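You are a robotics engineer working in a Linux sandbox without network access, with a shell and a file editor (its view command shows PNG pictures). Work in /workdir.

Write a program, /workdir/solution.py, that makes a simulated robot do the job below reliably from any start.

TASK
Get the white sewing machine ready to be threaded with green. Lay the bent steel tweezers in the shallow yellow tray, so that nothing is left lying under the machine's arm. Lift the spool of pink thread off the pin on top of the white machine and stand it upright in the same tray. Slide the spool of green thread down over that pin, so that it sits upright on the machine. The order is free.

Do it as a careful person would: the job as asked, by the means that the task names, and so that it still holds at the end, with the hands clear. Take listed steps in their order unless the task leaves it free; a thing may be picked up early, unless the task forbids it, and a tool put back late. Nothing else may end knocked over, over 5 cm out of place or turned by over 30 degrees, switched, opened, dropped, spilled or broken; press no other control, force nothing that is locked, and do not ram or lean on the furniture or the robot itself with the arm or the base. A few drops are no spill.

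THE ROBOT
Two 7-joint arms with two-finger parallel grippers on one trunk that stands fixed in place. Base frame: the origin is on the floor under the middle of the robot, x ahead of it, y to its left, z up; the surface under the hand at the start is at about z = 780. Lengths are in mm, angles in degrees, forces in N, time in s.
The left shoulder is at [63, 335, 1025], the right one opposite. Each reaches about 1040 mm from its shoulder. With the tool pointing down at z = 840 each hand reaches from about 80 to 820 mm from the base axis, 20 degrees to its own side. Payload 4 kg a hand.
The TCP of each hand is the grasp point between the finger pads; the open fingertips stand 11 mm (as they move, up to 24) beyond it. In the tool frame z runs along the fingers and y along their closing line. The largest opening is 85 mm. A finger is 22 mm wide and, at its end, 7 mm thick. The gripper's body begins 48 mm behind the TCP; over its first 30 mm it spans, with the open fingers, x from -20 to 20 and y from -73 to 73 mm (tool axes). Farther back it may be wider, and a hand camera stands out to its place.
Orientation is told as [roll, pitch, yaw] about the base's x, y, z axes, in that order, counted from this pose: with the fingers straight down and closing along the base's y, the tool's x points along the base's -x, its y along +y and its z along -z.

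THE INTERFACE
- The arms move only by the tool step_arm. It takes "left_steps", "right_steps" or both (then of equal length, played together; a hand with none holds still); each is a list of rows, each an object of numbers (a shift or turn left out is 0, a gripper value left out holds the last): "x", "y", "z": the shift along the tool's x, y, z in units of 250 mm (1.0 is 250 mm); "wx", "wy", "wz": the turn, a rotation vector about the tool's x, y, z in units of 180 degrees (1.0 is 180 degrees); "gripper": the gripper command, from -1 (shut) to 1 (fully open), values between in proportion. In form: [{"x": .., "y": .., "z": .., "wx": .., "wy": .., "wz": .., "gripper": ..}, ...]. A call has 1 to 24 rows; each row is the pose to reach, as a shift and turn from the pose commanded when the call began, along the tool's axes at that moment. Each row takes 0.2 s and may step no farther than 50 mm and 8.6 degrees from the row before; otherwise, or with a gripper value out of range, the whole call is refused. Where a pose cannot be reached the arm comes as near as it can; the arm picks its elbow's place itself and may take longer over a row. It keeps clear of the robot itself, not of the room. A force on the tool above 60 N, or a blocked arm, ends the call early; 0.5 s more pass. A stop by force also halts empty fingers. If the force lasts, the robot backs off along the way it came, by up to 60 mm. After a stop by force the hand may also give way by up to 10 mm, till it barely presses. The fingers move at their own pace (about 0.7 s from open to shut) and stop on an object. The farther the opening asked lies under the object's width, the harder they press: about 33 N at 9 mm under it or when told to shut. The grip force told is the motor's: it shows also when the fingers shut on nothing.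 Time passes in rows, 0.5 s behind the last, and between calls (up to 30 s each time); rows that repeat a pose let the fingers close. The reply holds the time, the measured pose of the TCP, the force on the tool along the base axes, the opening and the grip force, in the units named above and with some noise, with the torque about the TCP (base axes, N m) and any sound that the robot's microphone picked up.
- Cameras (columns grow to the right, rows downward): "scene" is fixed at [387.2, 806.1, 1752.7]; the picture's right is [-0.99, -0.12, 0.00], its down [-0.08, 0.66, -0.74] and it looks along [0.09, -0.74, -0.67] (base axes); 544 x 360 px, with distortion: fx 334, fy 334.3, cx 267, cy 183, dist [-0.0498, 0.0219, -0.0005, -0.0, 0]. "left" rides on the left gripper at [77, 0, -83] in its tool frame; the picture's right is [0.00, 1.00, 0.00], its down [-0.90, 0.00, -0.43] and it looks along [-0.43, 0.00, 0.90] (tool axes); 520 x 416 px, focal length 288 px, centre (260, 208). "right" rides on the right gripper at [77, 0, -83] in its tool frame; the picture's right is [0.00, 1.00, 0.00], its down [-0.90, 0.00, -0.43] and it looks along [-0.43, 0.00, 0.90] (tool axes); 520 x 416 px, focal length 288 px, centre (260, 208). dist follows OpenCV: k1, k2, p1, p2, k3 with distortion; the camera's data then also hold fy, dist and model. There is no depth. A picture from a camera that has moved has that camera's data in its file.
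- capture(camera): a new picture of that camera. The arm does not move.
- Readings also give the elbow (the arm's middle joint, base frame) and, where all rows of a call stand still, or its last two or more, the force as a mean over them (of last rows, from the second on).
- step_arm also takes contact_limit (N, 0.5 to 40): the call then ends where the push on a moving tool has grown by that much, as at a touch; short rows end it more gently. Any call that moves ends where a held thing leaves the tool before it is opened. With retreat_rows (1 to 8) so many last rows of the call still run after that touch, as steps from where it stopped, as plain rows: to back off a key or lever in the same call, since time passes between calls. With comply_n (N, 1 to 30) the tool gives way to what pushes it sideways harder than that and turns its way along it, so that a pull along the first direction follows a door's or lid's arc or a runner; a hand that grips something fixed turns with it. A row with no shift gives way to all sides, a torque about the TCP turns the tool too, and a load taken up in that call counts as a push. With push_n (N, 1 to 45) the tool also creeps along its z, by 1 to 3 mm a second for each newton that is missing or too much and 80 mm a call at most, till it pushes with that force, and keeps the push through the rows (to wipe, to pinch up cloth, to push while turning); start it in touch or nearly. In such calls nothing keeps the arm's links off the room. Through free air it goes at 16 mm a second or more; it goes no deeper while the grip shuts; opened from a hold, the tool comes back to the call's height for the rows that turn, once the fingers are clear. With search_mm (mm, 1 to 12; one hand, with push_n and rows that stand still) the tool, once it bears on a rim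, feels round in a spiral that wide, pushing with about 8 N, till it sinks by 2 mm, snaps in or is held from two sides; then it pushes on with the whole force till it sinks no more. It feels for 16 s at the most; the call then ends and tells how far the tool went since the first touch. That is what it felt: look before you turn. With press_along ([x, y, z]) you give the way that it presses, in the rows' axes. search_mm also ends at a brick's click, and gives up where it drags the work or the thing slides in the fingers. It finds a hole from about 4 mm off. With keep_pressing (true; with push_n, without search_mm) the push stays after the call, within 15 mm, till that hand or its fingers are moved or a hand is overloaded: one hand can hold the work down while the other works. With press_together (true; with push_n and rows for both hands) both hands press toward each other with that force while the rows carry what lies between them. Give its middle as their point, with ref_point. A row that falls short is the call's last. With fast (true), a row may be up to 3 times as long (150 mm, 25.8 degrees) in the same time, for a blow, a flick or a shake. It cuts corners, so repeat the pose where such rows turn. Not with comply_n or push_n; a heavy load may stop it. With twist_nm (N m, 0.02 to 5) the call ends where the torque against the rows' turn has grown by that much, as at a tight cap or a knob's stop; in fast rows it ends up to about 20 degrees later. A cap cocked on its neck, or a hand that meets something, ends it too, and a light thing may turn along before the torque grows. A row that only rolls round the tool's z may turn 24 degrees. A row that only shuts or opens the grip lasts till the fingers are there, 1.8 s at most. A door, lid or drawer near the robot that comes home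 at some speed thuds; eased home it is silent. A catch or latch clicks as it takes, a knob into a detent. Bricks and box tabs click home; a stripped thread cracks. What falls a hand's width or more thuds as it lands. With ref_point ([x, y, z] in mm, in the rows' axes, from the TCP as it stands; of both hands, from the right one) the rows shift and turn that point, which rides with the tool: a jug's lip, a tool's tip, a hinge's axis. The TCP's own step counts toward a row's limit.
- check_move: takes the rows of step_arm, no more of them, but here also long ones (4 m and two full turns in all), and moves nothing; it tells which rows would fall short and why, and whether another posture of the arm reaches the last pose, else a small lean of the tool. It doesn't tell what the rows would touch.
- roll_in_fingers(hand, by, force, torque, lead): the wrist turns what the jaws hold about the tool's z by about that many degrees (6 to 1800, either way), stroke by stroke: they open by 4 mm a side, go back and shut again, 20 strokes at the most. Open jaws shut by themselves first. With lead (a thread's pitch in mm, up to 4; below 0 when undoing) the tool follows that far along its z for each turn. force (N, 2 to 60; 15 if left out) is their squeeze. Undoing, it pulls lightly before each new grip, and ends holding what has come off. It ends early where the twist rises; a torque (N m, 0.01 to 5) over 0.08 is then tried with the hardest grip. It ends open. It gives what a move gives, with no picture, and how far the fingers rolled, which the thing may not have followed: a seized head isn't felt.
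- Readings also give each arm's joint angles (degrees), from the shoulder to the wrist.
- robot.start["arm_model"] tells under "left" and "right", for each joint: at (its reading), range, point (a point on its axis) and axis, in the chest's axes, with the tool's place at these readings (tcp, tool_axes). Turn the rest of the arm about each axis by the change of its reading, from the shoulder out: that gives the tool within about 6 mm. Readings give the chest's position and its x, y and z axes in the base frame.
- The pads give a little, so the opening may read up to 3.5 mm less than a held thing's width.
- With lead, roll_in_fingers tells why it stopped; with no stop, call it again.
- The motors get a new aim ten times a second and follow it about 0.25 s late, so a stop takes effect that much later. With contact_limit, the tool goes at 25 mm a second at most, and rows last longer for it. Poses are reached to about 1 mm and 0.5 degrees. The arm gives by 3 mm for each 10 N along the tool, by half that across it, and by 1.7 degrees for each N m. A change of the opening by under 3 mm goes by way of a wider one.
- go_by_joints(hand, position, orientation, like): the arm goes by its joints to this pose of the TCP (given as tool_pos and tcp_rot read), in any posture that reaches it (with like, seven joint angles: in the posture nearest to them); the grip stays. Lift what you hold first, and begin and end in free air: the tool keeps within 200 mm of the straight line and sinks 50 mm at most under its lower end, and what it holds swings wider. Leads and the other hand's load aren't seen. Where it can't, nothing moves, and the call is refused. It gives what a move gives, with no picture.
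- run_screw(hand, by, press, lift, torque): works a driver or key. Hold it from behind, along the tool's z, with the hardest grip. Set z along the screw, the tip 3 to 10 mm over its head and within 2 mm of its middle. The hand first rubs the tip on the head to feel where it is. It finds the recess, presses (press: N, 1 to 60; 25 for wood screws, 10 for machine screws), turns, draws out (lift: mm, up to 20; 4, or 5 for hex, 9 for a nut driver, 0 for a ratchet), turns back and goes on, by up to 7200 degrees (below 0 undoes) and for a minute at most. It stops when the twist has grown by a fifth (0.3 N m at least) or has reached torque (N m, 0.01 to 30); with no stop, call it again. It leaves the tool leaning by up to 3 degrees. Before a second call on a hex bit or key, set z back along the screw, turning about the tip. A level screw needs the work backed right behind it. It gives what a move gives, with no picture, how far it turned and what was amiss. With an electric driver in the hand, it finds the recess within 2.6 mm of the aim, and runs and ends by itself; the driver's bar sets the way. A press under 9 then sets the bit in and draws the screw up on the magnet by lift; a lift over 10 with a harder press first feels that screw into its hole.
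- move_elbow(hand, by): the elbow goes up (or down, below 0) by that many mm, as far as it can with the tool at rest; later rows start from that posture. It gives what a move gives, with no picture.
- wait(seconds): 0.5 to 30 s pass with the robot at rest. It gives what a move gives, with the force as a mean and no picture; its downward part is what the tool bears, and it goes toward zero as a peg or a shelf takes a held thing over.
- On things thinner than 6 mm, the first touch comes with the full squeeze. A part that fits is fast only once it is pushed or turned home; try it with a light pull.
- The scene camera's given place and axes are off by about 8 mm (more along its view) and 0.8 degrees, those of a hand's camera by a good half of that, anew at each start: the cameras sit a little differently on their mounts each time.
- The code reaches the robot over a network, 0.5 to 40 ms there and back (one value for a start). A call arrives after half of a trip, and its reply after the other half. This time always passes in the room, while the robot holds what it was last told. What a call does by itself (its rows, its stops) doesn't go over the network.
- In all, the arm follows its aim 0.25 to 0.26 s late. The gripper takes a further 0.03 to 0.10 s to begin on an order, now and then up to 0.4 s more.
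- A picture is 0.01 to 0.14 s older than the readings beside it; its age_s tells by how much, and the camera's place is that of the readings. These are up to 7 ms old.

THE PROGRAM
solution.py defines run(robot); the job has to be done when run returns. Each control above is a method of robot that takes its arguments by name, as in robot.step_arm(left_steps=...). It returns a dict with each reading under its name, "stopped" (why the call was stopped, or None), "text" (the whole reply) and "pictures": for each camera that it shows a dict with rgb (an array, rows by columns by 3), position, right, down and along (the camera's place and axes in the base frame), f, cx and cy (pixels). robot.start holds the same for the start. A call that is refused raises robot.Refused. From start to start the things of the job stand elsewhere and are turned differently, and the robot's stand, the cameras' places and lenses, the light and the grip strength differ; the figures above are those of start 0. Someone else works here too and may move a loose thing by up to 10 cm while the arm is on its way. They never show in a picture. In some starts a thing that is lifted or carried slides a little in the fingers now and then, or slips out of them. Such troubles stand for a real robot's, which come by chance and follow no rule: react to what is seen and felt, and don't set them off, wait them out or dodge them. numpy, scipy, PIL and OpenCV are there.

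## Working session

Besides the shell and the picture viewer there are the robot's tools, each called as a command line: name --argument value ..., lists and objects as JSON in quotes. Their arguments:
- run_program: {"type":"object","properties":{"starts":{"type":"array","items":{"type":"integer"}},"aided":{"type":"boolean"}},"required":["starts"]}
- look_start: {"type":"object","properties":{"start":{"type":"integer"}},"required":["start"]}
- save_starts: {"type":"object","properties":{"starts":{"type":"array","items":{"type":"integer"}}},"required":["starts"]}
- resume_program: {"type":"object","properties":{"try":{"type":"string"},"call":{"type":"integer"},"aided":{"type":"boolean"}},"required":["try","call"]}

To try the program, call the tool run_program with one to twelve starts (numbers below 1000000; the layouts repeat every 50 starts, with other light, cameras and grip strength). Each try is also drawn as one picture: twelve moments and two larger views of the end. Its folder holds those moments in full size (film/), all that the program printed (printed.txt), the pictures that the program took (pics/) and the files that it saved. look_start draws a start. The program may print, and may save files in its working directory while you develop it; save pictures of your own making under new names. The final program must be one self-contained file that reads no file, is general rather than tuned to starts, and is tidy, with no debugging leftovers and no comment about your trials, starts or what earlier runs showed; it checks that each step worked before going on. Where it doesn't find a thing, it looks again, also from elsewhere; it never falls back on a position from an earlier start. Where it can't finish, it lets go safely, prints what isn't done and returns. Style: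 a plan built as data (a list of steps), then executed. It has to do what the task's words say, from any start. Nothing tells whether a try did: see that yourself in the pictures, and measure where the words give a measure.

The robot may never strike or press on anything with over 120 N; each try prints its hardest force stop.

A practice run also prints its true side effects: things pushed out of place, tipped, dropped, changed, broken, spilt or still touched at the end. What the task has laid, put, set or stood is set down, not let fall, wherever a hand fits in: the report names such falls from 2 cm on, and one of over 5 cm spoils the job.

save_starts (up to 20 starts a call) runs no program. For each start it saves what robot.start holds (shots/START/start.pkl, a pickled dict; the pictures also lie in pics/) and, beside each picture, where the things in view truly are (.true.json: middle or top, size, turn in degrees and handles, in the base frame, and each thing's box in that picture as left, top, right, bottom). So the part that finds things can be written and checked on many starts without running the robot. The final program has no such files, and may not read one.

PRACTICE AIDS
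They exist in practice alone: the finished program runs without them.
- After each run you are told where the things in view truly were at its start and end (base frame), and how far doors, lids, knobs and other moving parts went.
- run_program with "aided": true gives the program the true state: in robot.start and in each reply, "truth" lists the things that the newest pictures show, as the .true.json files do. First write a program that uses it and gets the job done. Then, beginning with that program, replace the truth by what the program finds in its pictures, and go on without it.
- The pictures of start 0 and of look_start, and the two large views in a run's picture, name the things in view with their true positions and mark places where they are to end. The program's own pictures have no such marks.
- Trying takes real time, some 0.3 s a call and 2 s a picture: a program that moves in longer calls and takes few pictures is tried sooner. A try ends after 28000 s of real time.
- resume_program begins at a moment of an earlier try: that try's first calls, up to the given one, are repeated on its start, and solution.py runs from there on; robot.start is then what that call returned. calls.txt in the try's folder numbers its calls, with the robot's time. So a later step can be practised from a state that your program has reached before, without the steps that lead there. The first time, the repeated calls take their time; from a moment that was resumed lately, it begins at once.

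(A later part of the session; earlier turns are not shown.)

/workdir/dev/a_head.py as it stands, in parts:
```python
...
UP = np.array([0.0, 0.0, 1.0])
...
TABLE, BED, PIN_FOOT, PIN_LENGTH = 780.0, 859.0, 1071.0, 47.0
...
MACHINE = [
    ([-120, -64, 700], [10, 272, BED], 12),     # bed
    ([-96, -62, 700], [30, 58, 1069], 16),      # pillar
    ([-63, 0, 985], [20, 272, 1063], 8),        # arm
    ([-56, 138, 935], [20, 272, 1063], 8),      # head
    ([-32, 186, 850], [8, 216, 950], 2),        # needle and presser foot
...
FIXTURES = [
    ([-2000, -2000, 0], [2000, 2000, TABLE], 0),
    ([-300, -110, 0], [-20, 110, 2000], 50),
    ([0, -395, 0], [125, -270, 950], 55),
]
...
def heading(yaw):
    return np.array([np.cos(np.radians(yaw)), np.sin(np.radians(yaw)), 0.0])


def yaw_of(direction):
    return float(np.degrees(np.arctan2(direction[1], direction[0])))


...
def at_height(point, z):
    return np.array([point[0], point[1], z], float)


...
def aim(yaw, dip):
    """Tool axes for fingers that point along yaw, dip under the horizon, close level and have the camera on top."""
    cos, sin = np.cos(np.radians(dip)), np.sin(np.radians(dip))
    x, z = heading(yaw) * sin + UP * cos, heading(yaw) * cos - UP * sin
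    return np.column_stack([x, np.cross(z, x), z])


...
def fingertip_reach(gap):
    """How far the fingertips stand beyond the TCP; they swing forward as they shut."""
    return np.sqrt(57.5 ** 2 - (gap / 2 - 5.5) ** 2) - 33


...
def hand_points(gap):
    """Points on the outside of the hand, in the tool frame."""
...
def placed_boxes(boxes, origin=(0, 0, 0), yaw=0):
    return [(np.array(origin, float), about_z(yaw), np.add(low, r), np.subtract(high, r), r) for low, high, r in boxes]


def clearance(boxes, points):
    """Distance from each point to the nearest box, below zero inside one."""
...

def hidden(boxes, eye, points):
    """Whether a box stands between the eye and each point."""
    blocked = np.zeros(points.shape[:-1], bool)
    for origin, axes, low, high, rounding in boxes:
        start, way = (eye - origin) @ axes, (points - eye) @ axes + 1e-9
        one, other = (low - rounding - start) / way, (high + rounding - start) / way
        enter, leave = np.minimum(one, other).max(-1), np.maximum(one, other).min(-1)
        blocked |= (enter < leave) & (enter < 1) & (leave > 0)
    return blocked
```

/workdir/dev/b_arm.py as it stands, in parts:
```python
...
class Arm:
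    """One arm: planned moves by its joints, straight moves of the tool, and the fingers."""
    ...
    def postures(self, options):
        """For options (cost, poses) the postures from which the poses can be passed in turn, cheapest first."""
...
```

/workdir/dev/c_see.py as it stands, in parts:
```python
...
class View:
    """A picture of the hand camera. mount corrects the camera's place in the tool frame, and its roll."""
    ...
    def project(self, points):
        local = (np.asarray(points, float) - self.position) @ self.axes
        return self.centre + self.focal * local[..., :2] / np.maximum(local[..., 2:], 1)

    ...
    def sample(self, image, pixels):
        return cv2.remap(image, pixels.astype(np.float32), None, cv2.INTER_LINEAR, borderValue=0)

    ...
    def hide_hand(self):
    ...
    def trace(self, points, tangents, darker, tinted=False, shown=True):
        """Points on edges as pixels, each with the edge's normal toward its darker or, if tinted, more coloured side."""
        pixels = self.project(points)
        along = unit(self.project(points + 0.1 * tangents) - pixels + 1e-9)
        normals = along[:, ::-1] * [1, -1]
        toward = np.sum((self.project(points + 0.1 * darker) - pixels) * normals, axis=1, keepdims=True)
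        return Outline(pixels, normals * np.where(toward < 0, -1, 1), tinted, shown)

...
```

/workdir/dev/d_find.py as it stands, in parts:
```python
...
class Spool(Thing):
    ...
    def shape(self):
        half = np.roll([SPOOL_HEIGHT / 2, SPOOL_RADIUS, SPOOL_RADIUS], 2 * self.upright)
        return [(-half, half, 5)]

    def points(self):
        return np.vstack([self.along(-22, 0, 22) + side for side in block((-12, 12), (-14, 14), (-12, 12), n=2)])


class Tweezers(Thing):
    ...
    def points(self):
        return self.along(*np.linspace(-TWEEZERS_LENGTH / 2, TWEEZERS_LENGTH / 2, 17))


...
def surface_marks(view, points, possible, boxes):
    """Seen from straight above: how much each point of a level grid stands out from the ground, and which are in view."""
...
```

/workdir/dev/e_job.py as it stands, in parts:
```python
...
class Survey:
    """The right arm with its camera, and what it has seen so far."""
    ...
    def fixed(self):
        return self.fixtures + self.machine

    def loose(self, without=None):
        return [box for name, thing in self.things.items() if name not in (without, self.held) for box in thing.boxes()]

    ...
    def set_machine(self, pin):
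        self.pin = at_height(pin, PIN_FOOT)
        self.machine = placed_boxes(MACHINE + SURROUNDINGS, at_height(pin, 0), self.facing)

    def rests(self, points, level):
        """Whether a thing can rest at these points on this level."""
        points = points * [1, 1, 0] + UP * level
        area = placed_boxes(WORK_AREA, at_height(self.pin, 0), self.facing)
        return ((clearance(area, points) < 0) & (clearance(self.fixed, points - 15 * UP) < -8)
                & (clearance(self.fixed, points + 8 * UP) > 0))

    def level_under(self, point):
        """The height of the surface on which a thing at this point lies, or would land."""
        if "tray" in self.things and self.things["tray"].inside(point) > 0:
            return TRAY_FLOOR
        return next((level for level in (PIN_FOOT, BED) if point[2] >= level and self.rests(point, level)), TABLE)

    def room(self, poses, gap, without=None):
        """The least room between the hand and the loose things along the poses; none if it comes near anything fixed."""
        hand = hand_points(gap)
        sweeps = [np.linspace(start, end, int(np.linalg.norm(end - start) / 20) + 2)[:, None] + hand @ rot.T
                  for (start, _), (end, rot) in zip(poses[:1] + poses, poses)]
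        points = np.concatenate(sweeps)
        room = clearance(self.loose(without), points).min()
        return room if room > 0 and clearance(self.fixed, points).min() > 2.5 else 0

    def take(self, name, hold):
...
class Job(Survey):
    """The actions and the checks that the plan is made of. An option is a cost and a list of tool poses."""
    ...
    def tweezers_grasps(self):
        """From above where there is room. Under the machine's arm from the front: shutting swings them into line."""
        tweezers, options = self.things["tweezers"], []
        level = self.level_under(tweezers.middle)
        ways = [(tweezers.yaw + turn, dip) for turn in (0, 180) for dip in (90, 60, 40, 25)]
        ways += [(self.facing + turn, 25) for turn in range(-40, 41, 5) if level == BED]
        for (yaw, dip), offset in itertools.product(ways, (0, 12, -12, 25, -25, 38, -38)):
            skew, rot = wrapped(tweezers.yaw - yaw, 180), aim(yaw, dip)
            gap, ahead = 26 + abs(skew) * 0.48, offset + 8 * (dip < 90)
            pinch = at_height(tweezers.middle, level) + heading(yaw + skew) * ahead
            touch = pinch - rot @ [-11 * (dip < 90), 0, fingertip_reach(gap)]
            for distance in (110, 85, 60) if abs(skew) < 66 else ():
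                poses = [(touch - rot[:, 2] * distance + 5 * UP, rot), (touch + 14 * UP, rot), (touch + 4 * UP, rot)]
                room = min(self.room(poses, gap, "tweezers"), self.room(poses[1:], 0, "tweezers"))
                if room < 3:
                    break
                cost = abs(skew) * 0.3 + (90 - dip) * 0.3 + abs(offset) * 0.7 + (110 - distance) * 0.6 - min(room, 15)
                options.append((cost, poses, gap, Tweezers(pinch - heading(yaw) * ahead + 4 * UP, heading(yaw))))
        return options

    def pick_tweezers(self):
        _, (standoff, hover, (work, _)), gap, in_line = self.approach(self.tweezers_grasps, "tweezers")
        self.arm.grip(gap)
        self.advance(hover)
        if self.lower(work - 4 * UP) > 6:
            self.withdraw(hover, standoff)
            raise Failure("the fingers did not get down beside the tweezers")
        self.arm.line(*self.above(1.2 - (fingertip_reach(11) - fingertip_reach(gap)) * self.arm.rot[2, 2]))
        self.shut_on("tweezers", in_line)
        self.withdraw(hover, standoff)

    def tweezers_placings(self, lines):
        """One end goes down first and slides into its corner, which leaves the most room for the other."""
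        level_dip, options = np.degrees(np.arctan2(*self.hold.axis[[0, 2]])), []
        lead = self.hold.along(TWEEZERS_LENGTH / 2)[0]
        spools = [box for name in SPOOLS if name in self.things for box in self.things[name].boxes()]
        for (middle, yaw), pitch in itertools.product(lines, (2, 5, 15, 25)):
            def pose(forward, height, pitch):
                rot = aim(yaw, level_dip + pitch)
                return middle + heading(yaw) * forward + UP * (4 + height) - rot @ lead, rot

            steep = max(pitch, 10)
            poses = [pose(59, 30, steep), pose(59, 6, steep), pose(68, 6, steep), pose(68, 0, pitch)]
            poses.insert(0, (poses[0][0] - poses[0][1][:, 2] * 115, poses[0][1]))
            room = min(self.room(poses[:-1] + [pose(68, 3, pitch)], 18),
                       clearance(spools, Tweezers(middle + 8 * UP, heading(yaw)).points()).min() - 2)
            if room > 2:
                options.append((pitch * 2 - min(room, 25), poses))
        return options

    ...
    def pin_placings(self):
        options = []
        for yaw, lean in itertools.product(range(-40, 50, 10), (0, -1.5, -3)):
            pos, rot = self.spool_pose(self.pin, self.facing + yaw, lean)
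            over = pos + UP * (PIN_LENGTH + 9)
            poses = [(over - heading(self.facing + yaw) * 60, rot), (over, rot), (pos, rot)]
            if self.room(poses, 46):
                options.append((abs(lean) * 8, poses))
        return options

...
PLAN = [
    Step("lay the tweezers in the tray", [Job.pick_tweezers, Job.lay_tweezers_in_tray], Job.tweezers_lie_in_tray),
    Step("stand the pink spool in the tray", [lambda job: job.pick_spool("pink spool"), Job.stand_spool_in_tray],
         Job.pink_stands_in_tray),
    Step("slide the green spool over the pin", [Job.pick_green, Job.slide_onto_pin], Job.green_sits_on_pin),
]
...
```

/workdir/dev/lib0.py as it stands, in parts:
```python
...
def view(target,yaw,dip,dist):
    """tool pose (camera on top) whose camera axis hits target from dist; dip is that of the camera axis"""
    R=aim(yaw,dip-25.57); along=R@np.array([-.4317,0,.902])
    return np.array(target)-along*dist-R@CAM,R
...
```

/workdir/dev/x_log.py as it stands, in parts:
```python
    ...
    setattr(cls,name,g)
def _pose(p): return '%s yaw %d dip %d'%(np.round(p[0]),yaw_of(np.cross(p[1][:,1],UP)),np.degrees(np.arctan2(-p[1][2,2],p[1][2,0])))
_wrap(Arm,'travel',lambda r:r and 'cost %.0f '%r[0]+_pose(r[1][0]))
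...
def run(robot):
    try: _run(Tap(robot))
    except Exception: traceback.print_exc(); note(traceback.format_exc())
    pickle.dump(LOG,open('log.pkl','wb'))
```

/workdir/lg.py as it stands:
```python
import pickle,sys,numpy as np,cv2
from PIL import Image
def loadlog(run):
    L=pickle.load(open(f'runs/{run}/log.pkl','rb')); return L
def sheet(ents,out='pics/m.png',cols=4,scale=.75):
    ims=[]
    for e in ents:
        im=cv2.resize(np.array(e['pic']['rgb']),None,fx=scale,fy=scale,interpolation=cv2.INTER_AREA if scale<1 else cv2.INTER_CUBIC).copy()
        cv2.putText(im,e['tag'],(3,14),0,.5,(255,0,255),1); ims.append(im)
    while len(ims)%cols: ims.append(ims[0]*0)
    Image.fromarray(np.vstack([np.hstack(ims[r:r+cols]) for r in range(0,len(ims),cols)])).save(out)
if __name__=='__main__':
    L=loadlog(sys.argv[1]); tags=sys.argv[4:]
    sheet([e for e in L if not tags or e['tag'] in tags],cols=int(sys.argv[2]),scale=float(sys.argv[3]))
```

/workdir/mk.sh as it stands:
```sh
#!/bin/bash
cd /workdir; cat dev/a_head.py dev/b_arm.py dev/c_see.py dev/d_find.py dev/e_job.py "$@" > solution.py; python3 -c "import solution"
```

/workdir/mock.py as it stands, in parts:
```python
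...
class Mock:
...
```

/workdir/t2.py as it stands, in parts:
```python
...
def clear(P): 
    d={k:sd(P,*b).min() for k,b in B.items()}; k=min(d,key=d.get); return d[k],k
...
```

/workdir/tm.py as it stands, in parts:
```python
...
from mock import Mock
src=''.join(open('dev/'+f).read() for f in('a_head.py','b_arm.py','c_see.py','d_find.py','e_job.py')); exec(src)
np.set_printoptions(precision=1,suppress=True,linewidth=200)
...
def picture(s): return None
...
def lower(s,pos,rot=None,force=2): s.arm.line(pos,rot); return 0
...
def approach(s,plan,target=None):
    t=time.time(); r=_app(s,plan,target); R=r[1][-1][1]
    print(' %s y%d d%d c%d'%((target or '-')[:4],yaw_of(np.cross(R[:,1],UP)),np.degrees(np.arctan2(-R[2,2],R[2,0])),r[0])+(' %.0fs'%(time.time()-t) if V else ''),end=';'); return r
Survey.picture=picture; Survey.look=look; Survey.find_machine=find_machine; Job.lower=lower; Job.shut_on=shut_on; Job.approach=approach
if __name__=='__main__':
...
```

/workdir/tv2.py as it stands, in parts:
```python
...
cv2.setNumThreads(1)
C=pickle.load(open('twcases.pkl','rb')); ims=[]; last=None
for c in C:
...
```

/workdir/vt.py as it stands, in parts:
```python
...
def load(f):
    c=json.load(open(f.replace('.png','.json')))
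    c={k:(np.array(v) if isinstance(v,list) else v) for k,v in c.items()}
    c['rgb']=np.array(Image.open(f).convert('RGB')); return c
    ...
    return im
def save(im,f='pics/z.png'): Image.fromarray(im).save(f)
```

```bash
cd /workdir && python3 - <<'E'
s=open('tm.py').read()
s=s.replace("yaw_of(np.cross(R[:,1],UP))","yaw_of(np.cross(UP,R[:,1]))")
s=s.replace("Survey.picture=picture;","""_rel=Job.release
def release(s,gap):
    n=s.held; _rel(s,gap); t=s.things[n]
    s.things[n]=t._replace(middle=at_height(t.middle,786),axis=heading(t.yaw)) if n=='tweezers' else t._replace(axis=UP)
Job.release=release
Survey.picture=picture;""")
open('tm.py','w').write(s)
s=open('dev/x_log.py').read()
s=s.replace("yaw_of(np.cross(p[1][:,1],UP))","yaw_of(np.cross(UP,p[1][:,1]))")
open('dev/x_log.py','w').write(s)
E
cat > t6.py <<'E'
import tm,sys
from tm import *
_tr=Arm.travel
def travel(s,options):
    if len(options) and len(options[0][1])>1 and len(options)<40:
        ok=s.postures(options); first={}
        for k,(i,q) in enumerate(ok): first.setdefault(i,(k,q))
        for i,o in enumerate(options):
            R=o[1][-1][1]; print('\n   opt',round(o[0],1),round(yaw_of(np.cross(UP,R[:,1]))),round(np.degrees(np.arctan2(-R[2,2],R[2,0]))),o[1][0][0],o[1][-1][0],first.get(i),end='')
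    return _tr(s,options)
Arm.travel=travel
tm.PLAN[:]=tm.PLAN[:1]
run(Mock(int(sys.argv[1]),Kinematics))
E
python3 t6.py 3
```

```text
   opt 20.1 10 25 [609.5 -87.7 929.3] [707.7 -70.4 881.8] (0, array([ 30.6,  36.9,  -6. , 127.7, -31.3, -53. ,  12.3]))
   opt 35.1 10 25 [631.8 -83.8 918.7] [707.7 -70.4 881.8] (123, array([ 31.5,  39.3,  -2.9, 124.2, -29. , -50.9,  10.5]))
   opt 50.1 10 25 [654.1 -79.9 908.2] [707.7 -70.4 881.8] (264, array([ 30.1,  42. ,  -2.8, 120.4, -27.9, -49.7,  10.9]))
   opt 28.5 10 25 [615.1 -77.1 929.3] [713.3 -59.8 881.8] (44, array([ 28.1,  37.8, -10.7, 125.6, -34.2, -53.5,  16.5]))
   opt 43.5 10 25 [637.4 -73.2 918.7] [713.3 -59.8 881.8] (183, array([ 33.6,  39.8,  -1.1, 122.2, -30.1, -49.3,  10.5]))
   opt 58.5 10 25 [659.7 -69.3 908.2] [713.3 -59.8 881.8] (325, array([ 32.9,  42.4,  -0.2, 118.5, -28.7, -47.7,  10.2]))
   opt 27.0 15 25 [616.9 -86.9 929.5] [713.2 -61.1 882. ] (41, array([ 31.2,  36.4,   0.8, 128.3, -18.1, -50.2,   4.7]))
   opt 42.0 15 25 [638.8 -81.1 918.9] [713.2 -61.1 882. ] (188, array([ 29.7,  39.1,   0.2, 124.4, -17.5, -49.1,   5.3]))
   opt 57.0 15 25 [660.7 -75.2 908.3] [713.2 -61.1 882. ] (330, array([ 30.2,  41.8,   2. , 120.4, -16.1, -47.4,   3.9])) twee y10 d25 c20;
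   opt -2.7 123 27 [475.2  95.  911.4] [420.9 178.6 806. ] None
   opt 0.2 123 30 [475.2  95.  911.4] [420.3 179.6 809.6] None
   opt 11.2 123 40 [470.4 102.4 925. ] [417.5 183.9 821.1] (126, array([  0.9,  60.5, -50.1,  71.3,  -9.2,  61.7,  95.6]))
   opt 29.6 123 50 [458.8 120.3 949.7] [413.6 189.8 831.6] (173, array([  9.6,  51.9, -41.9,  69.5,  -9.1,  63.6,  89.3]))
   opt -2.7 57 27 [364.8  95.  911.4] [419.1 178.6 806. ] (30, array([ 31.9,  31.4, -26. , 138. ,  -8.2, -42.4,  18.3]))
   opt 0.2 57 30 [364.8  95.  911.4] [419.7 179.6 809.6] (58, array([ 35. ,  30.6, -21.8, 138.1,  -5.7, -42.1,  14.9]))
   opt 11.2 57 40 [369.6 102.4 925. ] [422.5 183.9 821.1] (0, array([ 43. ,  24.1, -11.5, 132.2,  -0.9, -25.8,   6.6]))
   opt 29.6 57 50 [381.2 120.3 949.7] [426.4 189.8 831.6] (115, array([ 47.1,  20.4,  -7.3, 117.7,   0.7,   2.1,   3.2]))
   opt -2.7 -123 27 [475.2 265.  911.4] [420.9 181.4 806. ] None
   opt 0.2 -123 30 [475.2 265.  911.4] [420.3 180.4 809.6] None
   opt 11.2 -123 40 [470.4 257.6 925. ] [417.5 176.1 821.1] None
   opt 29.6 -123 50 [458.8 239.7 949.7] [413.6 170.2 831.6] None
   opt -2.7 -57 27 [364.8 265.  911.4] [419.1 181.4 806. ] None
   opt 0.2 -57 30 [364.8 265.  911.4] [419.7 180.4 809.6] None
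   opt 11.2 -57 40 [369.6 257.6 925. ] [422.5 176.1 821.1] None
   opt 29.6 -57 50 [381.2 239.7 949.7] [426.4 170.2 831.6] None tray y57 d39 c11;The job is done.
```

```bash
cd /workdir && python3 - <<'E'
s=open('dev/e_job.py').read()
s=s.replace('''        """The least room between the hand and the loose things along the poses; none if it comes near anything fixed."""''','''        """The least room round the hand along the poses. The table and the bed count only where it would scrape them."""''')
s=s.replace('''        points = np.concatenate(sweeps)
        room = clearance(self.loose(without), points).min()
        return room if room > 0 and clearance(self.fixed, points).min() > 2.5 else 0
''','''        points, (table, *fixtures), (bed, *machine) = np.concatenate(sweeps), self.fixtures, self.machine
        if clearance([table, bed], points).min() < 2.5:
            return 0
        return max(0, least_clearance(fixtures + machine + self.loose(without), points, 30))
''')
s=s.replace("options.append((pitch * 2 - min(room, 25), poses))","options.append((pitch * 5 - min(room, 25), poses))")
s=s.replace('''            if self.room(poses, 46):
                options.append((abs(lean) * 8, poses))''','''            room = self.room(poses, 46)
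            if room > 2:
                options.append((abs(lean) * 8 - min(room, 10), poses))''')
s=s.replace("(110 - distance) * 0.6 - min(room, 15)","(110 - distance) * 0.6 - min(room, 15) * 2")
open('dev/e_job.py','w').write(s)
s=open('dev/a_head.py').read()
s=s.replace('''def hidden(''','''def least_clearance(boxes, points, enough):
    """The least distance between any point and any box, or enough if it is more."""
    low, high = points.reshape(-1, 3).min(axis=0), points.reshape(-1, 3).max(axis=0)
    near = [box for box in boxes if clearance([box], (low + high) / 2) < np.linalg.norm(high - low) / 2 + enough]
    return min(enough, clearance(near, points).min())


def hidden(''')
open('dev/a_head.py','w').write(s)
E
python3 t6.py 3 | head -12;  V=1 python3 tm.py 3 26
```

```text
   opt 27.6 10 25 [609.5 -87.7 929.3] [707.7 -70.4 881.8] (0, array([ 30.6,  36.9,  -6. , 127.7, -31.3, -53. ,  12.3]))
   opt 42.6 10 25 [631.8 -83.8 918.7] [707.7 -70.4 881.8] (125, array([ 31.5,  39.3,  -2.9, 124.2, -29. , -50.9,  10.5]))
   opt 57.6 10 25 [654.1 -79.9 908.2] [707.7 -70.4 881.8] (265, array([ 30.1,  42. ,  -2.8, 120.4, -27.9, -49.7,  10.9]))
   opt 34.0 10 25 [615.1 -77.1 929.3] [713.3 -59.8 881.8] (37, array([ 28.1,  37.8, -10.7, 125.6, -34.2, -53.5,  16.5]))
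   opt 49.0 10 25 [637.4 -73.2 918.7] [713.3 -59.8 881.8] (177, array([ 33.6,  39.8,  -1.1, 122.2, -30.1, -49.3,  10.5]))
   opt 64.0 10 25 [659.7 -69.3 908.2] [713.3 -59.8 881.8] (321, array([ 32.9,  42.4,  -0.2, 118.5, -28.7, -47.7,  10.2]))
   opt 34.5 15 25 [616.9 -86.9 929.5] [713.2 -61.1 882. ] (63, array([ 31.2,  36.4,   0.8, 128.3, -18.1, -50.2,   4.7]))
   opt 49.5 15 25 [638.8 -81.1 918.9] [713.2 -61.1 882. ] (204, array([ 29.7,  39.1,   0.2, 124.4, -17.5, -49.1,   5.3]))
   opt 64.5 15 25 [660.7 -75.2 908.3] [713.2 -61.1 882. ] (348, array([ 30.2,  41.8,   2. , 120.4, -16.1, -47.4,   3.9])) twee y10 d25 c27;
   opt 3.3 123 27 [475.2  95.  911.4] [420.9 178.6 806. ] None
   opt 15.2 123 30 [475.2  95.  911.4] [420.3 179.6 809.6] None
3 twee y10 d25 c27 5s; tray y57 d27 c3 2s; pink y-10 d29 c-11 3s; tray y75 d34 c-19 14s; gree y80 d29 c-30 3s; - y19 d30 c-8 4s;The job is done.
   sim 120 cpu 46.8 []
26 twee y10 d25 c57 5s;Trying to lay the tweezers in the tray: there is no clear way to the tray.
Trying to lay the tweezers in the tray: there is no clear way to the tweezers.
Trying to lay the tweezers in the tray: there is no clear way to the tweezers.
Trying to lay the tweezers in the tray: there is no clear way to the tweezers.
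Trying to lay the tweezers in the tray: there is no clear way to the tweezers.
 pink y-29 d29 c-9 2s; tray y-29 d30 c-26 9s; gree y130 d29 c-30 2s; - y40 d29 c-8 3s;Trying to lay the tweezers in the tray: there is no clear way to the tweezers.
Trying to lay the tweezers in the tray: there is no clear way to the tweezers.
Trying to lay the tweezers in the tray: there is no clear way to the tweezers.
Trying to lay the tweezers in the tray: there is no clear way to the tweezers.
Trying to lay the tweezers in the tray: there is no clear way to the tweezers.
Trying to lay the tweezers in the tray: there is no clear way to the tweezers.
Trying to lay the tweezers in the tray: there is no clear way to the tweezers.
Trying to lay the tweezers in the tray: there is no clear way to the tweezers.
Trying to lay the tweezers in the tray: there is no clear way to the tweezers.
Trying to lay the tweezers in the tray: there is no clear way to the tweezers.
Not done: lay the tweezers in the tray.
   sim 177 cpu 148.8 []
```

```bash
cd /workdir && cat > t7.py <<'E'
from tm import *
B=placed_boxes(MACHINE); tw=Tweezers(np.array([-34,130,863.]),heading(62)); names='bed pillar arm head foot dials wheel winder tension'.split()
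for yaw in(-5,0,5,10,15,20,25):
  for off in(-12,0,12):
    skew=62-yaw; rot=aim(yaw,25); gap=26+skew*.48; pinch=at_height(tw.middle,BED)+heading(62)*(8+off); touch=pinch-rot@[-11,0,fingertip_reach(gap)]; s=''
    for g in(gap,0):
      for up in(4,14):
        H=hand_points(g); P=touch+UP*up+H@rot.T; c=np.array([clearance([b],P) for b in B[1:]]); k=np.unravel_index(c.argmin(),c.shape)
        s+=' | %4.1f %s %s'%(c.min(),names[k[0]+1],H[k[1]].astype(int))
    print(yaw,off,s)
E
python3 t7.py
```

```text
-5 -12  | 10.7 pillar [ 13  62 -40] | 10.7 pillar [ 13  62 -40] | 17.5 arm [ 89 -14 -78] | 17.5 arm [ 89 -14 -78]
-5 0  | 11.9 arm [ 89 -14 -78] | 11.9 arm [ 89 -14 -78] | 11.9 arm [ 89 -14 -78] | 11.9 arm [ 89 -14 -78]
-5 12  |  1.7 foot [ 11 -36   0] |  1.7 foot [ 11 -36   0] |  6.3 arm [ 89 -14 -78] |  6.3 arm [ 89 -14 -78]
0 -12  |  7.0 pillar [ 13  61 -40] |  7.0 pillar [ 13  61 -40] | 18.4 pillar [ 13  60 -67] | 18.4 pillar [ 13  60 -67]
0 0  | 13.8 arm [ 89 -14 -78] | 13.8 arm [ 89 -14 -78] | 13.8 arm [ 89 -14 -78] | 13.8 arm [ 89 -14 -78]
0 12  |  3.5 foot [-11 -34  19] |  3.5 foot [-11 -34  19] |  8.1 arm [ 89 -14 -78] |  8.1 arm [ 89 -14 -78]
5 -12  |  2.0 pillar [ 13  62 -49] |  2.0 pillar [ 13  62 -49] | 10.7 pillar [ 13  60 -67] | 10.7 pillar [ 13  60 -67]
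5 0  | 10.4 pillar [ 13  64 -59] | 10.4 pillar [ 13  64 -59] | 12.8 arm [ 89  14 -78] | 12.8 arm [ 89  14 -78]
5 12  |  4.0 foot [ 11 -33  20] |  4.0 foot [ 11 -33  20] |  7.2 arm [ 89  14 -78] |  7.2 arm [ 89  14 -78]
10 -12  | -3.7 pillar [ 13  63 -58] | -3.7 pillar [ 13  63 -58] |  2.9 pillar [ 13  60 -67] |  2.9 pillar [ 13  60 -67]
10 0  |  3.8 pillar [ 13  65 -68] |  3.8 pillar [ 13  65 -68] |  5.9 pillar [ 13  68 -78] |  5.9 pillar [ 13  68 -78]
10 12  |  4.7 foot [ 11 -32  20] |  4.7 foot [ 11 -32  20] |  5.8 arm [ 89  14 -78] |  5.8 arm [ 89  14 -78]
15 -12  | -8.8 pillar [ 13  63 -58] | -8.8 pillar [ 13  63 -58] | -4.9 pillar [ 13  60 -67] | -4.9 pillar [ 13  60 -67]
15 0  | -3.0 pillar [ 13  68 -78] | -3.0 pillar [ 13  68 -78] | -3.0 pillar [ 13  68 -78] | -3.0 pillar [ 13  68 -78]
15 12  |  3.8 pillar [ 13  68 -78] |  3.8 pillar [ 13  68 -78] |  3.8 pillar [ 13  68 -78] |  3.8 pillar [ 13  68 -78]
20 -12  | -15.6 pillar [ 13  65 -68] | -15.6 pillar [ 13  65 -68] | -12.5 pillar [ 13  60 -67] | -12.5 pillar [ 13  60 -67]
20 0  | -11.6 pillar [ 13  68 -78] | -11.6 pillar [ 13  68 -78] | -11.6 pillar [ 13  68 -78] | -11.6 pillar [ 13  68 -78]
20 12  | -3.2 pillar [-13  68 -78] | -3.2 pillar [-13  68 -78] | -3.2 pillar [-13  68 -78] | -3.2 pillar [-13  68 -78]
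25 -12  | -20.8 pillar [ 13  65 -68] | -20.8 pillar [ 13  65 -68] | -16.7 pillar [ 13  60 -67] | -16.7 pillar [ 13  60 -67]
25 0  | -16.5 pillar [ 13  68 -78] | -16.5 pillar [ 13  68 -78] | -16.5 pillar [ 13  68 -78] | -16.5 pillar [ 13  68 -78]
25 12  | -10.8 pillar [-13  68 -78] | -10.8 pillar [-13  68 -78] | -10.8 pillar [-13  68 -78] | -10.8 pillar [-13  68 -78]
```

```bash
cd /workdir && python3 - <<'E'
s=open('dev/e_job.py').read()
i=s.index("        hand = hand_points(gap)\n        sweeps"); j=s.index("        if clearance([table, bed]")
s=s[:i]+'''        hand = hand_points(gap)
        points = np.array([pos + hand @ rot.T for pos, rot in poses])
        steps = [np.linspace(a, b, int(np.abs(b - a).max() / 15) + 2) for a, b in zip(points, points[1:])]
        points, (table, *fixtures), (bed, *machine) = np.concatenate([points, *steps]), self.fixtures, self.machine
'''+s[j:]
i=s.index("            for distance in (110, 85, 60)"); j=s.index("        return options\n\n    def pick_tweezers")
s=s[:i]+'''            down = [(touch + 14 * UP, rot), (touch + 6 * UP, rot)]
            room = abs(skew) < 66 and min(self.room(down, gap, "tweezers"), self.room(down, 0, "tweezers"))
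            for steeper in (0, 12, 24) if room > 3 else ():
                poses = [(touch - rot[:, 2] * 110 + 5 * UP, aim(yaw, dip + steeper)), *down]
                if self.room(poses[:2], gap, "tweezers") > 3:
                    cost = abs(skew) * 0.3 + (90 - dip) * 0.3 + abs(offset) * 0.7 + steeper - min(room, 15) * 2
                    options.append((cost, poses, gap, Tweezers(pinch - heading(yaw) * ahead + 4 * UP, heading(yaw))))
'''+s[j:]
s=s.replace("self.lower(work - 4 * UP) > 6","self.lower(work - 6 * UP) > 6")
open('dev/e_job.py','w').write(s)
E
(V=1 python3 tm.py 26 3 6 9 22 10 > /tmp/a.txt &) ; V=1 python3 tm.py 13 11 0 17 16 29; sleep 20; cat /tmp/a.txt
```

```text
13 twee y0 d25 c10 5s; tray y57 d26 c2 2s; pink y10 d23 c16 2s; tray y29 d26 c-18 11s; gree y59 d23 c-30 3s; - y10 d22 c-4 3s;The job is done.
   sim 129 cpu 41.0 []
11 twee y0 d25 c10 5s; tray y57 d26 c2 2s; pink y0 d29 c-10 3s; tray y29 d29 c-26 13s; gree y59 d29 c-30 2s; - y9 d29 c-8 3s;The job is done.
   sim 126 cpu 43.0 []
0 twee y0 d25 c10 5s; tray y57 d26 c2 2s; pink y0 d29 c-10 3s; tray y29 d29 c-26 10s; gree y110 d29 c-30 2s; - y19 d30 c-8 3s;The job is done.
   sim 132 cpu 39.0 []
17 twee y0 d25 c10 4s; tray y57 d26 c2 2s; pink y0 d29 c-10 2s; tray y29 d30 c-26 10s; gree y80 d29 c-30 2s; - y10 d29 c-8 3s;The job is done.
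   sim 130 cpu 39.5 []
16 twee y0 d25 c10 4s; tray y57 d26 c2 2s; pink y20 d29 c-8 3s; tray y75 d34 c-19 12s; gree y70 d29 c-30 2s; - y10 d29 c-8 3s;The job is done.
   sim 128 cpu 40.6 []
29 twee y0 d25 c10 4s; tray y123 d27 c2 5s; pink y20 d29 c-8 2s; tray y90 d34 c-18 10s; gree y119 d29 c-30 2s; - y29 d29 c-8 4s;The job is done.
   sim 147 cpu 39.8 []
26 twee y0 d25 c34 4s; tray y-57 d26 c2 3s; pink y10 d29 c-8 2s; tray y90 d33 c-18 12s; gree y130 d29 c-30 2s; - y40 d29 c-8 8s;The job is done.
   sim 148 cpu 50.8 []
3 twee y0 d25 c10 6s; tray y57 d26 c2 2s; pink y-10 d29 c-11 3s; tray y75 d33 c-19 11s; gree y80 d29 c-30 3s; - y20 d29 c-8 5s;The job is done.
   sim 121 cpu 43.2 []
6 twee y0 d25 c10 5s; tray y123 d26 c2 5s; pink y20 d29 c-8 2s; tray y90 d34 c-18 9s; gree y119 d29 c-30 2s; - y29 d29 c-8 5s;The job is done.
   sim 145 cpu 41.1 []
9 twee y0 d25 c10 4s; tray y57 d26 c2 2s; pink y-10 d29 c-11 2s; tray y75 d34 c-19 11s; gree y130 d29 c-30 2s; - y40 d29 c-8 5s;The job is done.
   sim 141 cpu 40.7 []
22 twee y0 d25 c10 4s; tray y123 d26 c2 6s; pink y20 d29 c-8 2s; tray y90 d34 c-18 11s; gree y110 d29 c-28 2s; - y-29 d29 c-9 5s;The job is done.
   sim 151 cpu 43.8 []
10 twee y0 d25 c10 4s; tray y123 d26 c2 2s; pink y-10 d29 c-11 3s; tray y-14 d30 c-25 9s; gree y110 d29 c-30 2s; - y40 d29 c-8 4s;The job is done.
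   sim 151 cpu 36.5 []
```

```bash
cd /workdir && ./mk.sh dev/x_log.py
```

```text
(no output)
```

run_program --starts '[3]' --aided true

```text
start 3: the program ran to its end; ended at 266 s after 109 calls; force stops 0; side effects: none; picture: runs/021_start3/film.png
truly, at the start (base frame, mm): bent tweezers middle [718.0, -76.0, 865.0], turned 62.0 degrees; empty parts tray top [420.0, 180.0, 782.0], turned -90.0 degrees; thread spool middle [752.0, -205.0, 1093.0], turned 96.0 degrees; thread spool middle [457.0, -79.0, 801.0], turned 158.0 degrees; front machine spool pin top [752.0, -205.0, 1071.0], turned -90.0 degrees; front machine stitch dial middle [646.0, -208.0, 1010.0], turned to 0.0 degrees (shut 0.0, open 180.0); front machine bobbin winder middle [706.0, -178.0, 1076.0], slid to 0.0 (shut 0.0, open 10.0); front machine tension dial middle [708.0, -62.0, 1073.0], turned to 80.0 degrees (shut 0.0, open 200.0); front machine stitch length dial middle [646.0, -208.0, 944.0], turned to 40.0 degrees (shut 0.0, open 120.0)
truly, at the end (base frame, mm): bent tweezers middle [426.0, 185.0, 787.0], turned 57.0 degrees; empty parts tray top [420.0, 180.0, 782.0], turned -90.0 degrees; thread spool middle [407.0, 216.0, 804.0], turned -163.0 degrees; thread spool middle [752.0, -205.0, 1093.0], turned 89.0 degrees; front machine spool pin top [752.0, -205.0, 1071.0], turned -90.0 degrees; front machine bobbin winder middle [706.0, -178.0, 1076.0], slid to 0.0 (shut 0.0, open 10.0); front machine stitch dial middle [646.0, -208.0, 1010.0], turned to 0.0 degrees (shut 0.0, open 180.0); front machine tension dial middle [708.0, -62.0, 1073.0], turned to 80.0 degrees (shut 0.0, open 200.0); front machine stitch length dial middle [646.0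, -208.0, 944.0], turned to 40.0 degrees (shut 0.0, open 120.0)
truly, parts that move: front machine stitch dial turns from 0 (shut) to 180 (open) degrees: 0 at the start, 0 to 0 on the way, 0 at the end; front machine bobbin winder slides from 0 (shut) to 10 (open) mm: 0 at the start, 0 to 0 on the way, 0 at the end; front machine tension dial turns from 0 (shut) to 200 (open) degrees: 80 at the start, 80 to 80 on the way, 80 at the end; front machine stitch length dial turns from 0 (shut) to 120 (open) degrees: 40 at the start, 40 to 40 on the way, 40 at the end; front machine handwheel turns from 0 (shut) to 360 (open) degrees: -0 at the start, -0 to -0 on the way, -0 at the end; front machine reverse lever slides from 0 (shut) to 13 (open) mm: -0 at the start, -0 to -0 on the way, -0 at the end; tweezers leg turns from 0 (shut) to 3 (open) degrees: -0 at the start, -0 to 3.1 on the way, -0 at the end; front machine bobbin cover slides from 0 (shut) to 32 (open) mm: 0 at the start, 0 to 0 on the way, 0 at the end
The job is done.
```

```bash
cd /workdir; cat runs/021_start3/trace.txt; python3 lg.py 021_start3 5 0.6
```

```text
   4.1 travel -> cost 0 [ 300.  620. 1250.] yaw -9 dip 59 cpu 0.1
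  14.8 travel -> cost 0 [ 385. -150. 1300.] yaw 0 dip 22 cpu 0.1
   pic 0 call 4 gap 85.4 
  23.4 travel -> cost 0 [ 514. -148. 1130.] yaw 11 dip 24 cpu 0.7
   pic 1 call 7 gap 85.4 
  31.8 travel -> cost 0 [ 314. -334. 1009.] yaw 74 dip 33 cpu 0.7
   pic 2 call 11 gap 85.4 
   saw gr err[-0.  4.  0.] 0/0 | tr err[-1.  8.  0.] 0  cpu 1.1
  42.2 travel -> cost 4 [419.  55. 877.] yaw 89 dip 33 cpu 1.6
   pic 3 call 15 gap 85.4 
   saw tr err[-0.  1.  0.] 0  cpu 1.1
  43.2 locate tray -> [419.5 180.7 782. ] [0. 1. 0.] cpu 4.9
  53.3 travel -> cost 0 [581. -54. 923.] yaw 0 dip 26 cpu 0.7
   pic 4 call 18 gap 85.4 
   saw tw err[ 5. 13. -2.] -6 clarity 0.36 cpu 1.7
  54.3 locate tweezers -> [723.2 -62.6 863. ] [0.6 0.8 0. ] cpu 2.5
  59.5 travel -> cost 16 [607. -66. 929.] yaw 0 dip 25 cpu 1.3
   pic 5 call 21 gap 85.4 
   saw tw err[-0.  0. -2.] -2 clarity 0.34 cpu 1.9
  60.5 approach tweezers -> [708. -69. 883.] yaw 0 dip 25 cpu 5.9
   stop stopped in row 7 (right hand): the force on the tool changed by as much as was asked; the  [709.7 -69.4 879. ] [ 0.7 -0.1  0.9] gap 54.8
  71.8 lower [708. -69. 877.] -> 1.5 cpu 0.0
   shut tweezers gap 1.7 [-15.3   0.2  12.2] [42. -0. 91.]
  81.9 travel -> cost 2 [365.  97. 913.] yaw 56 dip 34 cpu 1.4
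   pic 6 call 32 gap 1.7 hold [-15.3   0.2  12.2] tw err[-1. -0. -2.] -1
   saw tr err[-1.  1.  0.] 0  cpu 1.1
  82.9 approach tray -> [419. 181. 807.] yaw 56 dip 26 cpu 2.8
   stop stopped in row 7 (right hand): the force on the tool changed by as much as was asked; the  [420.8 182.8 809.2] [-0.9  0.  -0.4] gap 1.7
  94.3 lower [419. 181. 807.] [[ 0.  1.  0.]
 [ 0. -1.  1.]
 [ 1.  0. -0.]] -> 1.8 cpu 0.0
  95.2 release 18 ->  cpu 0.0
 103.1 travel -> cost 0 [409. 135. 945.] yaw 74 dip 69 cpu 0.8
   pic 7 call 42 gap 85.2 
   saw tw err[ 1.  5. -1.] 1 clarity 0.67 cpu 3.1
 105.5 locate tweezers -> [427.5 191.2 786. ] [0.5 0.9 0. ] cpu 4.0
 114.7 travel -> cost 0 [ 626. -204. 1156.] yaw 0 dip 26 cpu 0.8
   pic 8 call 45 gap 85.2 
   saw pi err[ 3.  1. -1.] 0/0  cpu 0.5
 115.8 locate pink spool -> [ 755.2 -204.3 1092.5] [0. 0. 1.] cpu 1.5
 119.5 travel -> cost -12 [ 682. -191. 1168.] yaw -10 dip 29 cpu 1.4
   pic 9 call 48 gap 85.2 
   saw pi err[ 2.  1. -1.] 0/0  cpu 0.7
 120.6 approach pink spool -> [ 749. -203. 1163.] yaw -10 dip 29 cpu 2.5
   shut pink spool gap 27.3 [-6.3  0.1 12.1] [ 87.  -0. -50.]
   pic 10 call 54 gap 27.3 hold [-6.7  0.  10.2] pi err[ 0. -0.  0.] 1/0
 150.2 travel -> cost -25 [408. 113. 903.] yaw 90 dip 30 cpu 2.8
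   pic 11 call 60 gap 27.3 hold [-6.8  0.1 10.2] pi err[ 1.  0. -0.] 0/1
   saw tr err[-1.  1.  0.] 0  cpu 1.9
 151.2 approach tray -> [407. 214. 815.] yaw 90 dip 34 cpu 16.0
   stop stopped in row 14 (right hand): the force on the tool changed by as much as was asked; the [407.2 214.  816.4] [-0.1  0.3  1.1] gap 27.3
 167.2 lower [407. 214. 815.] -> 1.6 cpu 0.0
 168.1 release 38 ->  cpu 0.0
 172.4 travel -> cost 4 [407.  85. 900.] yaw 89 dip 33 cpu 1.1
   pic 12 call 68 gap 85.5 
   saw pi err[-1.  4. -3.] 0/0 | tr err[-1.  0.  0.] 0  cpu 1.5
 174.6 locate pink spool -> [406.1 220.  801.5] [0. 0. 1.] cpu 2.9
 179.9 travel -> cost 4 [ 457. -208.  896.] yaw 89 dip 33 cpu 1.1
   pic 13 call 71 gap 85.5 
   saw gr err[-0.  2.  0.] 0/0 | pi err[-3. 17. -2.] 0/0 | tr err[-2.  5.  0.] 0  cpu 2.0
 181.0 locate green spool -> [456.6 -77.3 801.4] [0. 0. 1.] cpu 3.4
 186.4 travel -> cost -30 [ 457. -152.  877.] yaw 89 dip 29 cpu 1.6
   pic 14 call 74 gap 85.5 
   saw gr err[-0.  1.  0.] 0/0 | pi err[-3. 16. -3.] 0/0 | tr err[-2.  4.  0.] 0  cpu 2.0
 187.5 approach green spool -> [457. -83. 872.] yaw 89 dip 29 cpu 5.0
   shut green spool gap 27.2 [-8.8 -0.2  8.4] [ 87.   0. -50.]
 209.6 travel -> cost -10 [ 695. -226. 1160.] yaw 19 dip 30 cpu 2.5
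   pic 15 call 82 gap 27.2 hold [-8.9 -0.   7.6] gr err[-0.  0.  0.] 0/0
   saw   cpu 1.0
 210.7 approach -> [ 752. -205. 1104.] yaw 19 dip 30 cpu 3.9
   stop stopped in row 6 (right hand): the force on the tool changed by as much as was asked; the  [ 752.2 -204.5 1151.1] [0.  0.8 0.8] gap 27.2
 218.3 lower [ 752. -205. 1104.] -> 47.1 cpu 0.0
   pic 16 call 88 gap 27.2 hold [-8.8  0.   7.6] gr err[ 0. -0.  1.] 0/1
 219.3 seated -> False cpu 0.7
   stop stopped in row 2 (right hand): it sank and bears again, or is held from two sides; the com [ 750.4 -205.2 1104.8] [-0.7 -0.8  1.1] gap 27.2
   pic 17 call 91 gap 27.2 hold [-8.9  0.1  7.7] gr err[1. 0. 0.] 0/1
 229.3 seated -> True cpu 0.6
 231.0 release 46 ->  cpu 0.0
 235.5 travel -> cost 4 [ 627. -238. 1157.] yaw 14 dip 26 cpu 0.8
   pic 18 call 97 gap 85.1 
   saw gr err[ 3.  2. -1.] 0/0  cpu 0.7
 237.7 locate green spool -> [ 754.9 -203.3 1092.4] [0. 0. 1.] cpu 1.8
 243.8 travel -> cost 0 [414. 141. 941.] yaw 74 dip 69 cpu 0.8
   pic 19 call 100 gap 85.1 
   saw tw err[ 2.  7. -1.] 1 clarity 0.66 cpu 3.5
 244.8 locate tweezers -> [428.2 192.4 786. ] [0.5 0.9 0. ] cpu 4.5
 253.1 travel -> cost 4 [404.  98. 896.] yaw 89 dip 33 cpu 0.8
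   pic 20 call 104 gap 85.1 
   saw pi err[-1.  3. -3.] 0/0 | tr err[-1.  0.  0.] 0  cpu 1.0
 254.1 locate pink spool -> [406.3 219.5 801.5] [0. 0. 1.] cpu 2.1
 260.5 travel -> cost 4 [ 630. -237. 1156.] yaw 14 dip 26 cpu 1.3
   pic 21 call 108 gap 85.1 
   saw gr err[ 3.  2. -1.] 0/0  cpu 0.6
 261.5 locate green spool -> [ 755.3 -203.3 1092.4] [0. 0. 1.] cpu 2.1
 266.3 travel -> cost 0 [ 385. -150. 1300.] yaw 0 dip 22 cpu 0.2
```

View /workdir/pics/m.png

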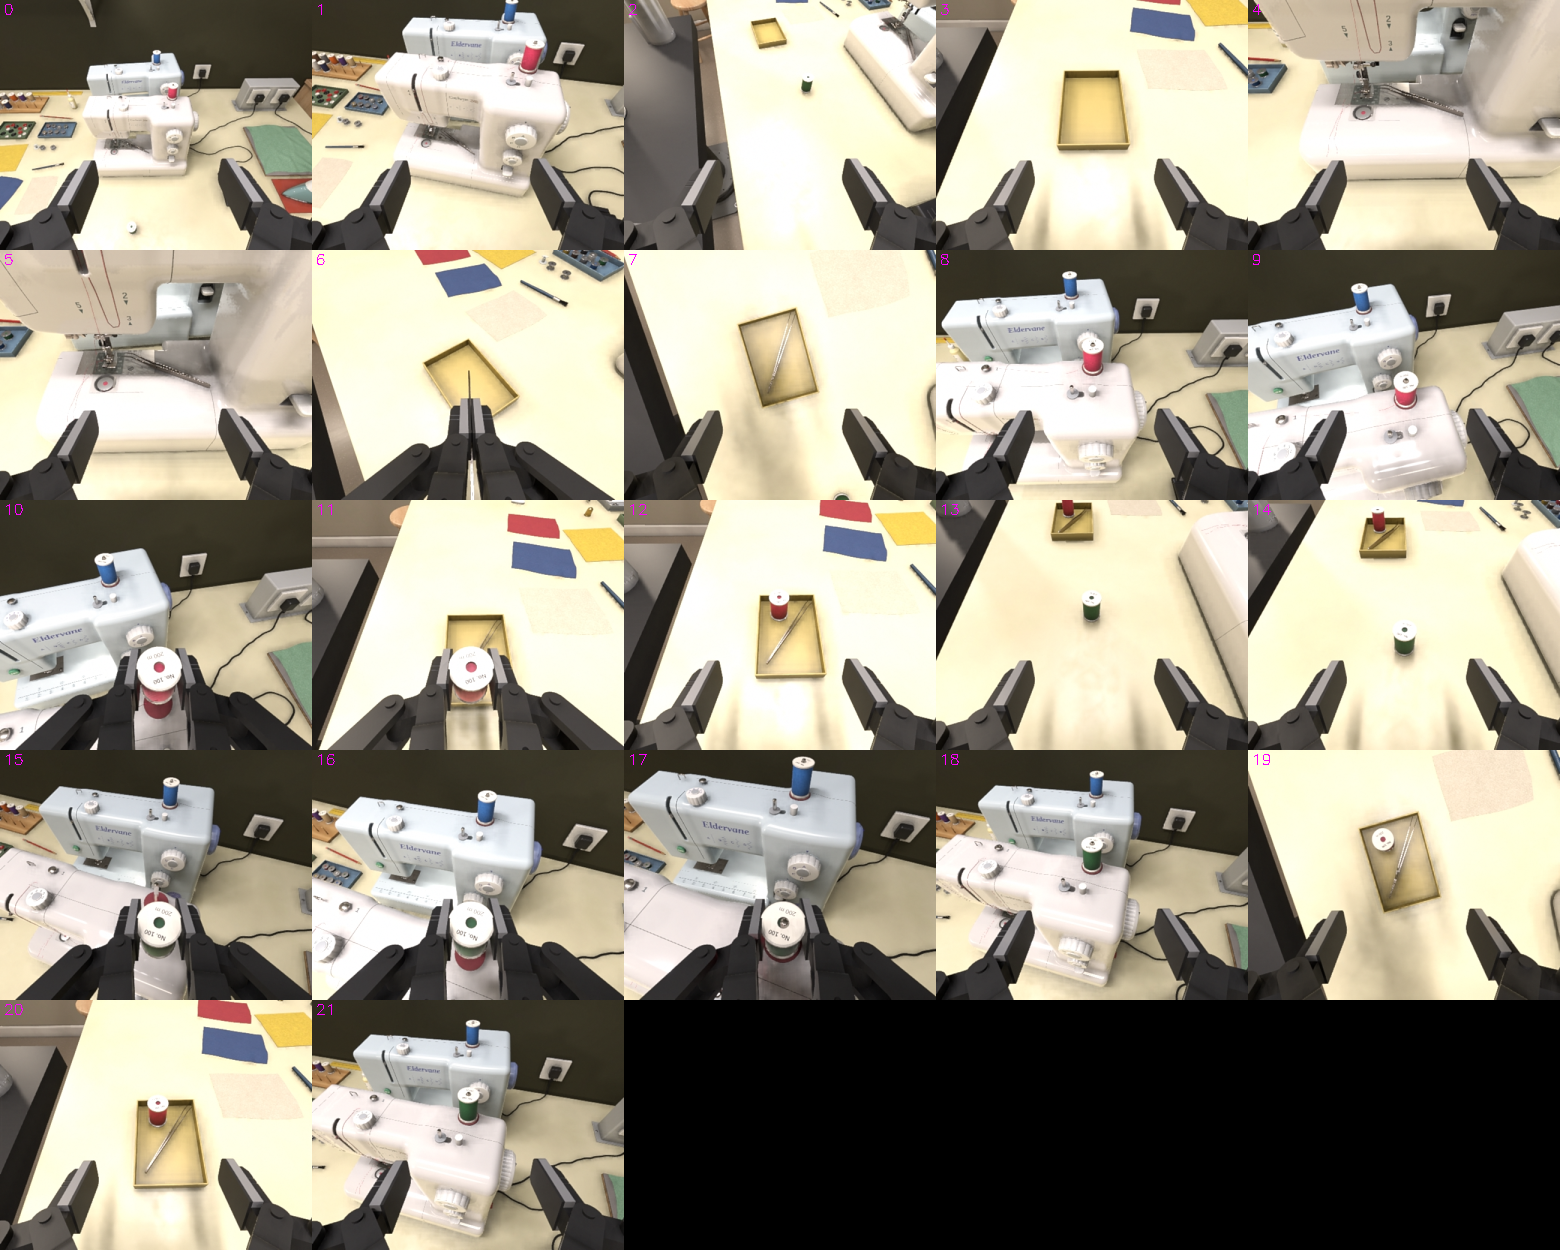

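```bash
cd /workdir && cp solution.py /tmp/sol_021.py
cat > vd.py <<'E'
"""dev helpers for vision"""
import pickle,glob,numpy as np,cv2
from PIL import Image
from lg import loadlog
exec(''.join(open('dev/'+f).read() for f in('a_head.py','b_arm.py','c_see.py','d_find.py','e_job.py')))
cv2.setNumThreads(1)
np.set_printoptions(precision=2,suppress=True,linewidth=170)
RUNS=['019_start%d'%n for n in(3,0,4,8,9,13)]
def draw(view,outs,box=None,s=2,mask=False):
    im=view.rgb.astype(np.uint8)
    if mask: im=(im*(.55+.45*view.clear[...,None])+(1-view.clear[...,None])*[0,0,90]).astype(np.uint8)
    x,y,w,h=box or (0,0,520,416)
    im=cv2.copyMakeBorder(im,300,300,300,300,0)[y+300:y+h+300,x+300:x+w+300]
    im=cv2.resize(im,None,fx=s,fy=s,interpolation=cv2.INTER_CUBIC)
    for o in outs:
        for p in (o[0] if isinstance(o,tuple) else o): cv2.circle(im,(int((p[0]-x+.5)*s),int((p[1]-y+.5)*s)),1,(0,255,255),-1)
    return im
def grid(ims,cols,f='pics/z.png'):
    h=max(i.shape[0] for i in ims); w=max(i.shape[1] for i in ims)
    ims=[cv2.copyMakeBorder(i,0,h-i.shape[0],0,w-i.shape[1],0) for i in ims]
    while len(ims)%cols: ims.append(ims[0]*0)
    Image.fromarray(np.vstack([np.hstack(ims[r:r+cols]) for r in range(0,len(ims),cols)])).save(f)
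KIND={'tray':Tray,'tweezers':Tweezers,'pink spool':Spool,'green spool':Spool}
def replay(e):
    """a Survey in the state of a log entry, whose picture() is that entry's"""
    s=Survey.__new__(Survey); s.fixtures=placed_boxes(FIXTURES); s.facing=e['facing']; s.held=e['held']; s.hold=None
    if e['pin'] is not None: s.set_machine(e['pin'])
    s.things={k:KIND[k](*t) for k,t in e['things'].items()}
    v=View(e['pic'],e['gap'],e['mount']); v.hide_hand(); s.picture=lambda:v
    return s,v
def old_entries():
    for c in pickle.load(open('twcases.pkl','rb')):
        if c['tag'] in('pretw','twout'): yield dict(run=c['run'],tag=c['tag'],pic=c['pic'],gap=c['gap'],mount=c['mount'],pin=c['pin'],facing=0,held=None,things={},near=c['around'],truth=[c['tw']] if c['tw'] else [])
def entries(pattern):
    for f in sorted(glob.glob('runs/%s/log.pkl'%pattern)):
        for e in pickle.load(open(f,'rb')): e['run']=f.split('/')[1]; yield e
E
cat > tv4.py <<'E'
from vd import *
import sys
ims=[]
E=[e for e in old_entries() if e['tag']=='pretw'][1:5]+[e for e in entries('021*') if e.get('near') is not None]
for e in E:
    s,v=replay(e); around=at_height(e['near'],s.level_under(e['near'])); reach=110
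    steps = np.arange(-reach, reach + 1.0); points = around + np.stack(np.meshgrid(steps, steps, [4.0]), -1)[:, :, 0]
    m,seen=surface_marks(v,points,s.rests(points,around[2]),s.fixed+s.loose('tweezers'))
    f=v.sample(v.rgb,v.project(points)).astype(np.uint8); m=np.dstack([m*255,m*255,np.maximum(m*255,90*(1-seen))]).astype(np.uint8)
    for t in [o for o in e['truth'] if o['name']=='bent tweezers']:
      for k in(-64,64):
        p=np.array(t['centre'])+heading(t['yaw'])*k-around+reach
        for im in (f,m): cv2.circle(im,(int(p[0]),int(p[1])),1,(0,255,0),-1)
    ims.append(cv2.resize(np.vstack([f,m]),None,fx=1.6,fy=1.6))
grid(ims,4)
E
python3 tv4.py
```

```text
(no output)
```

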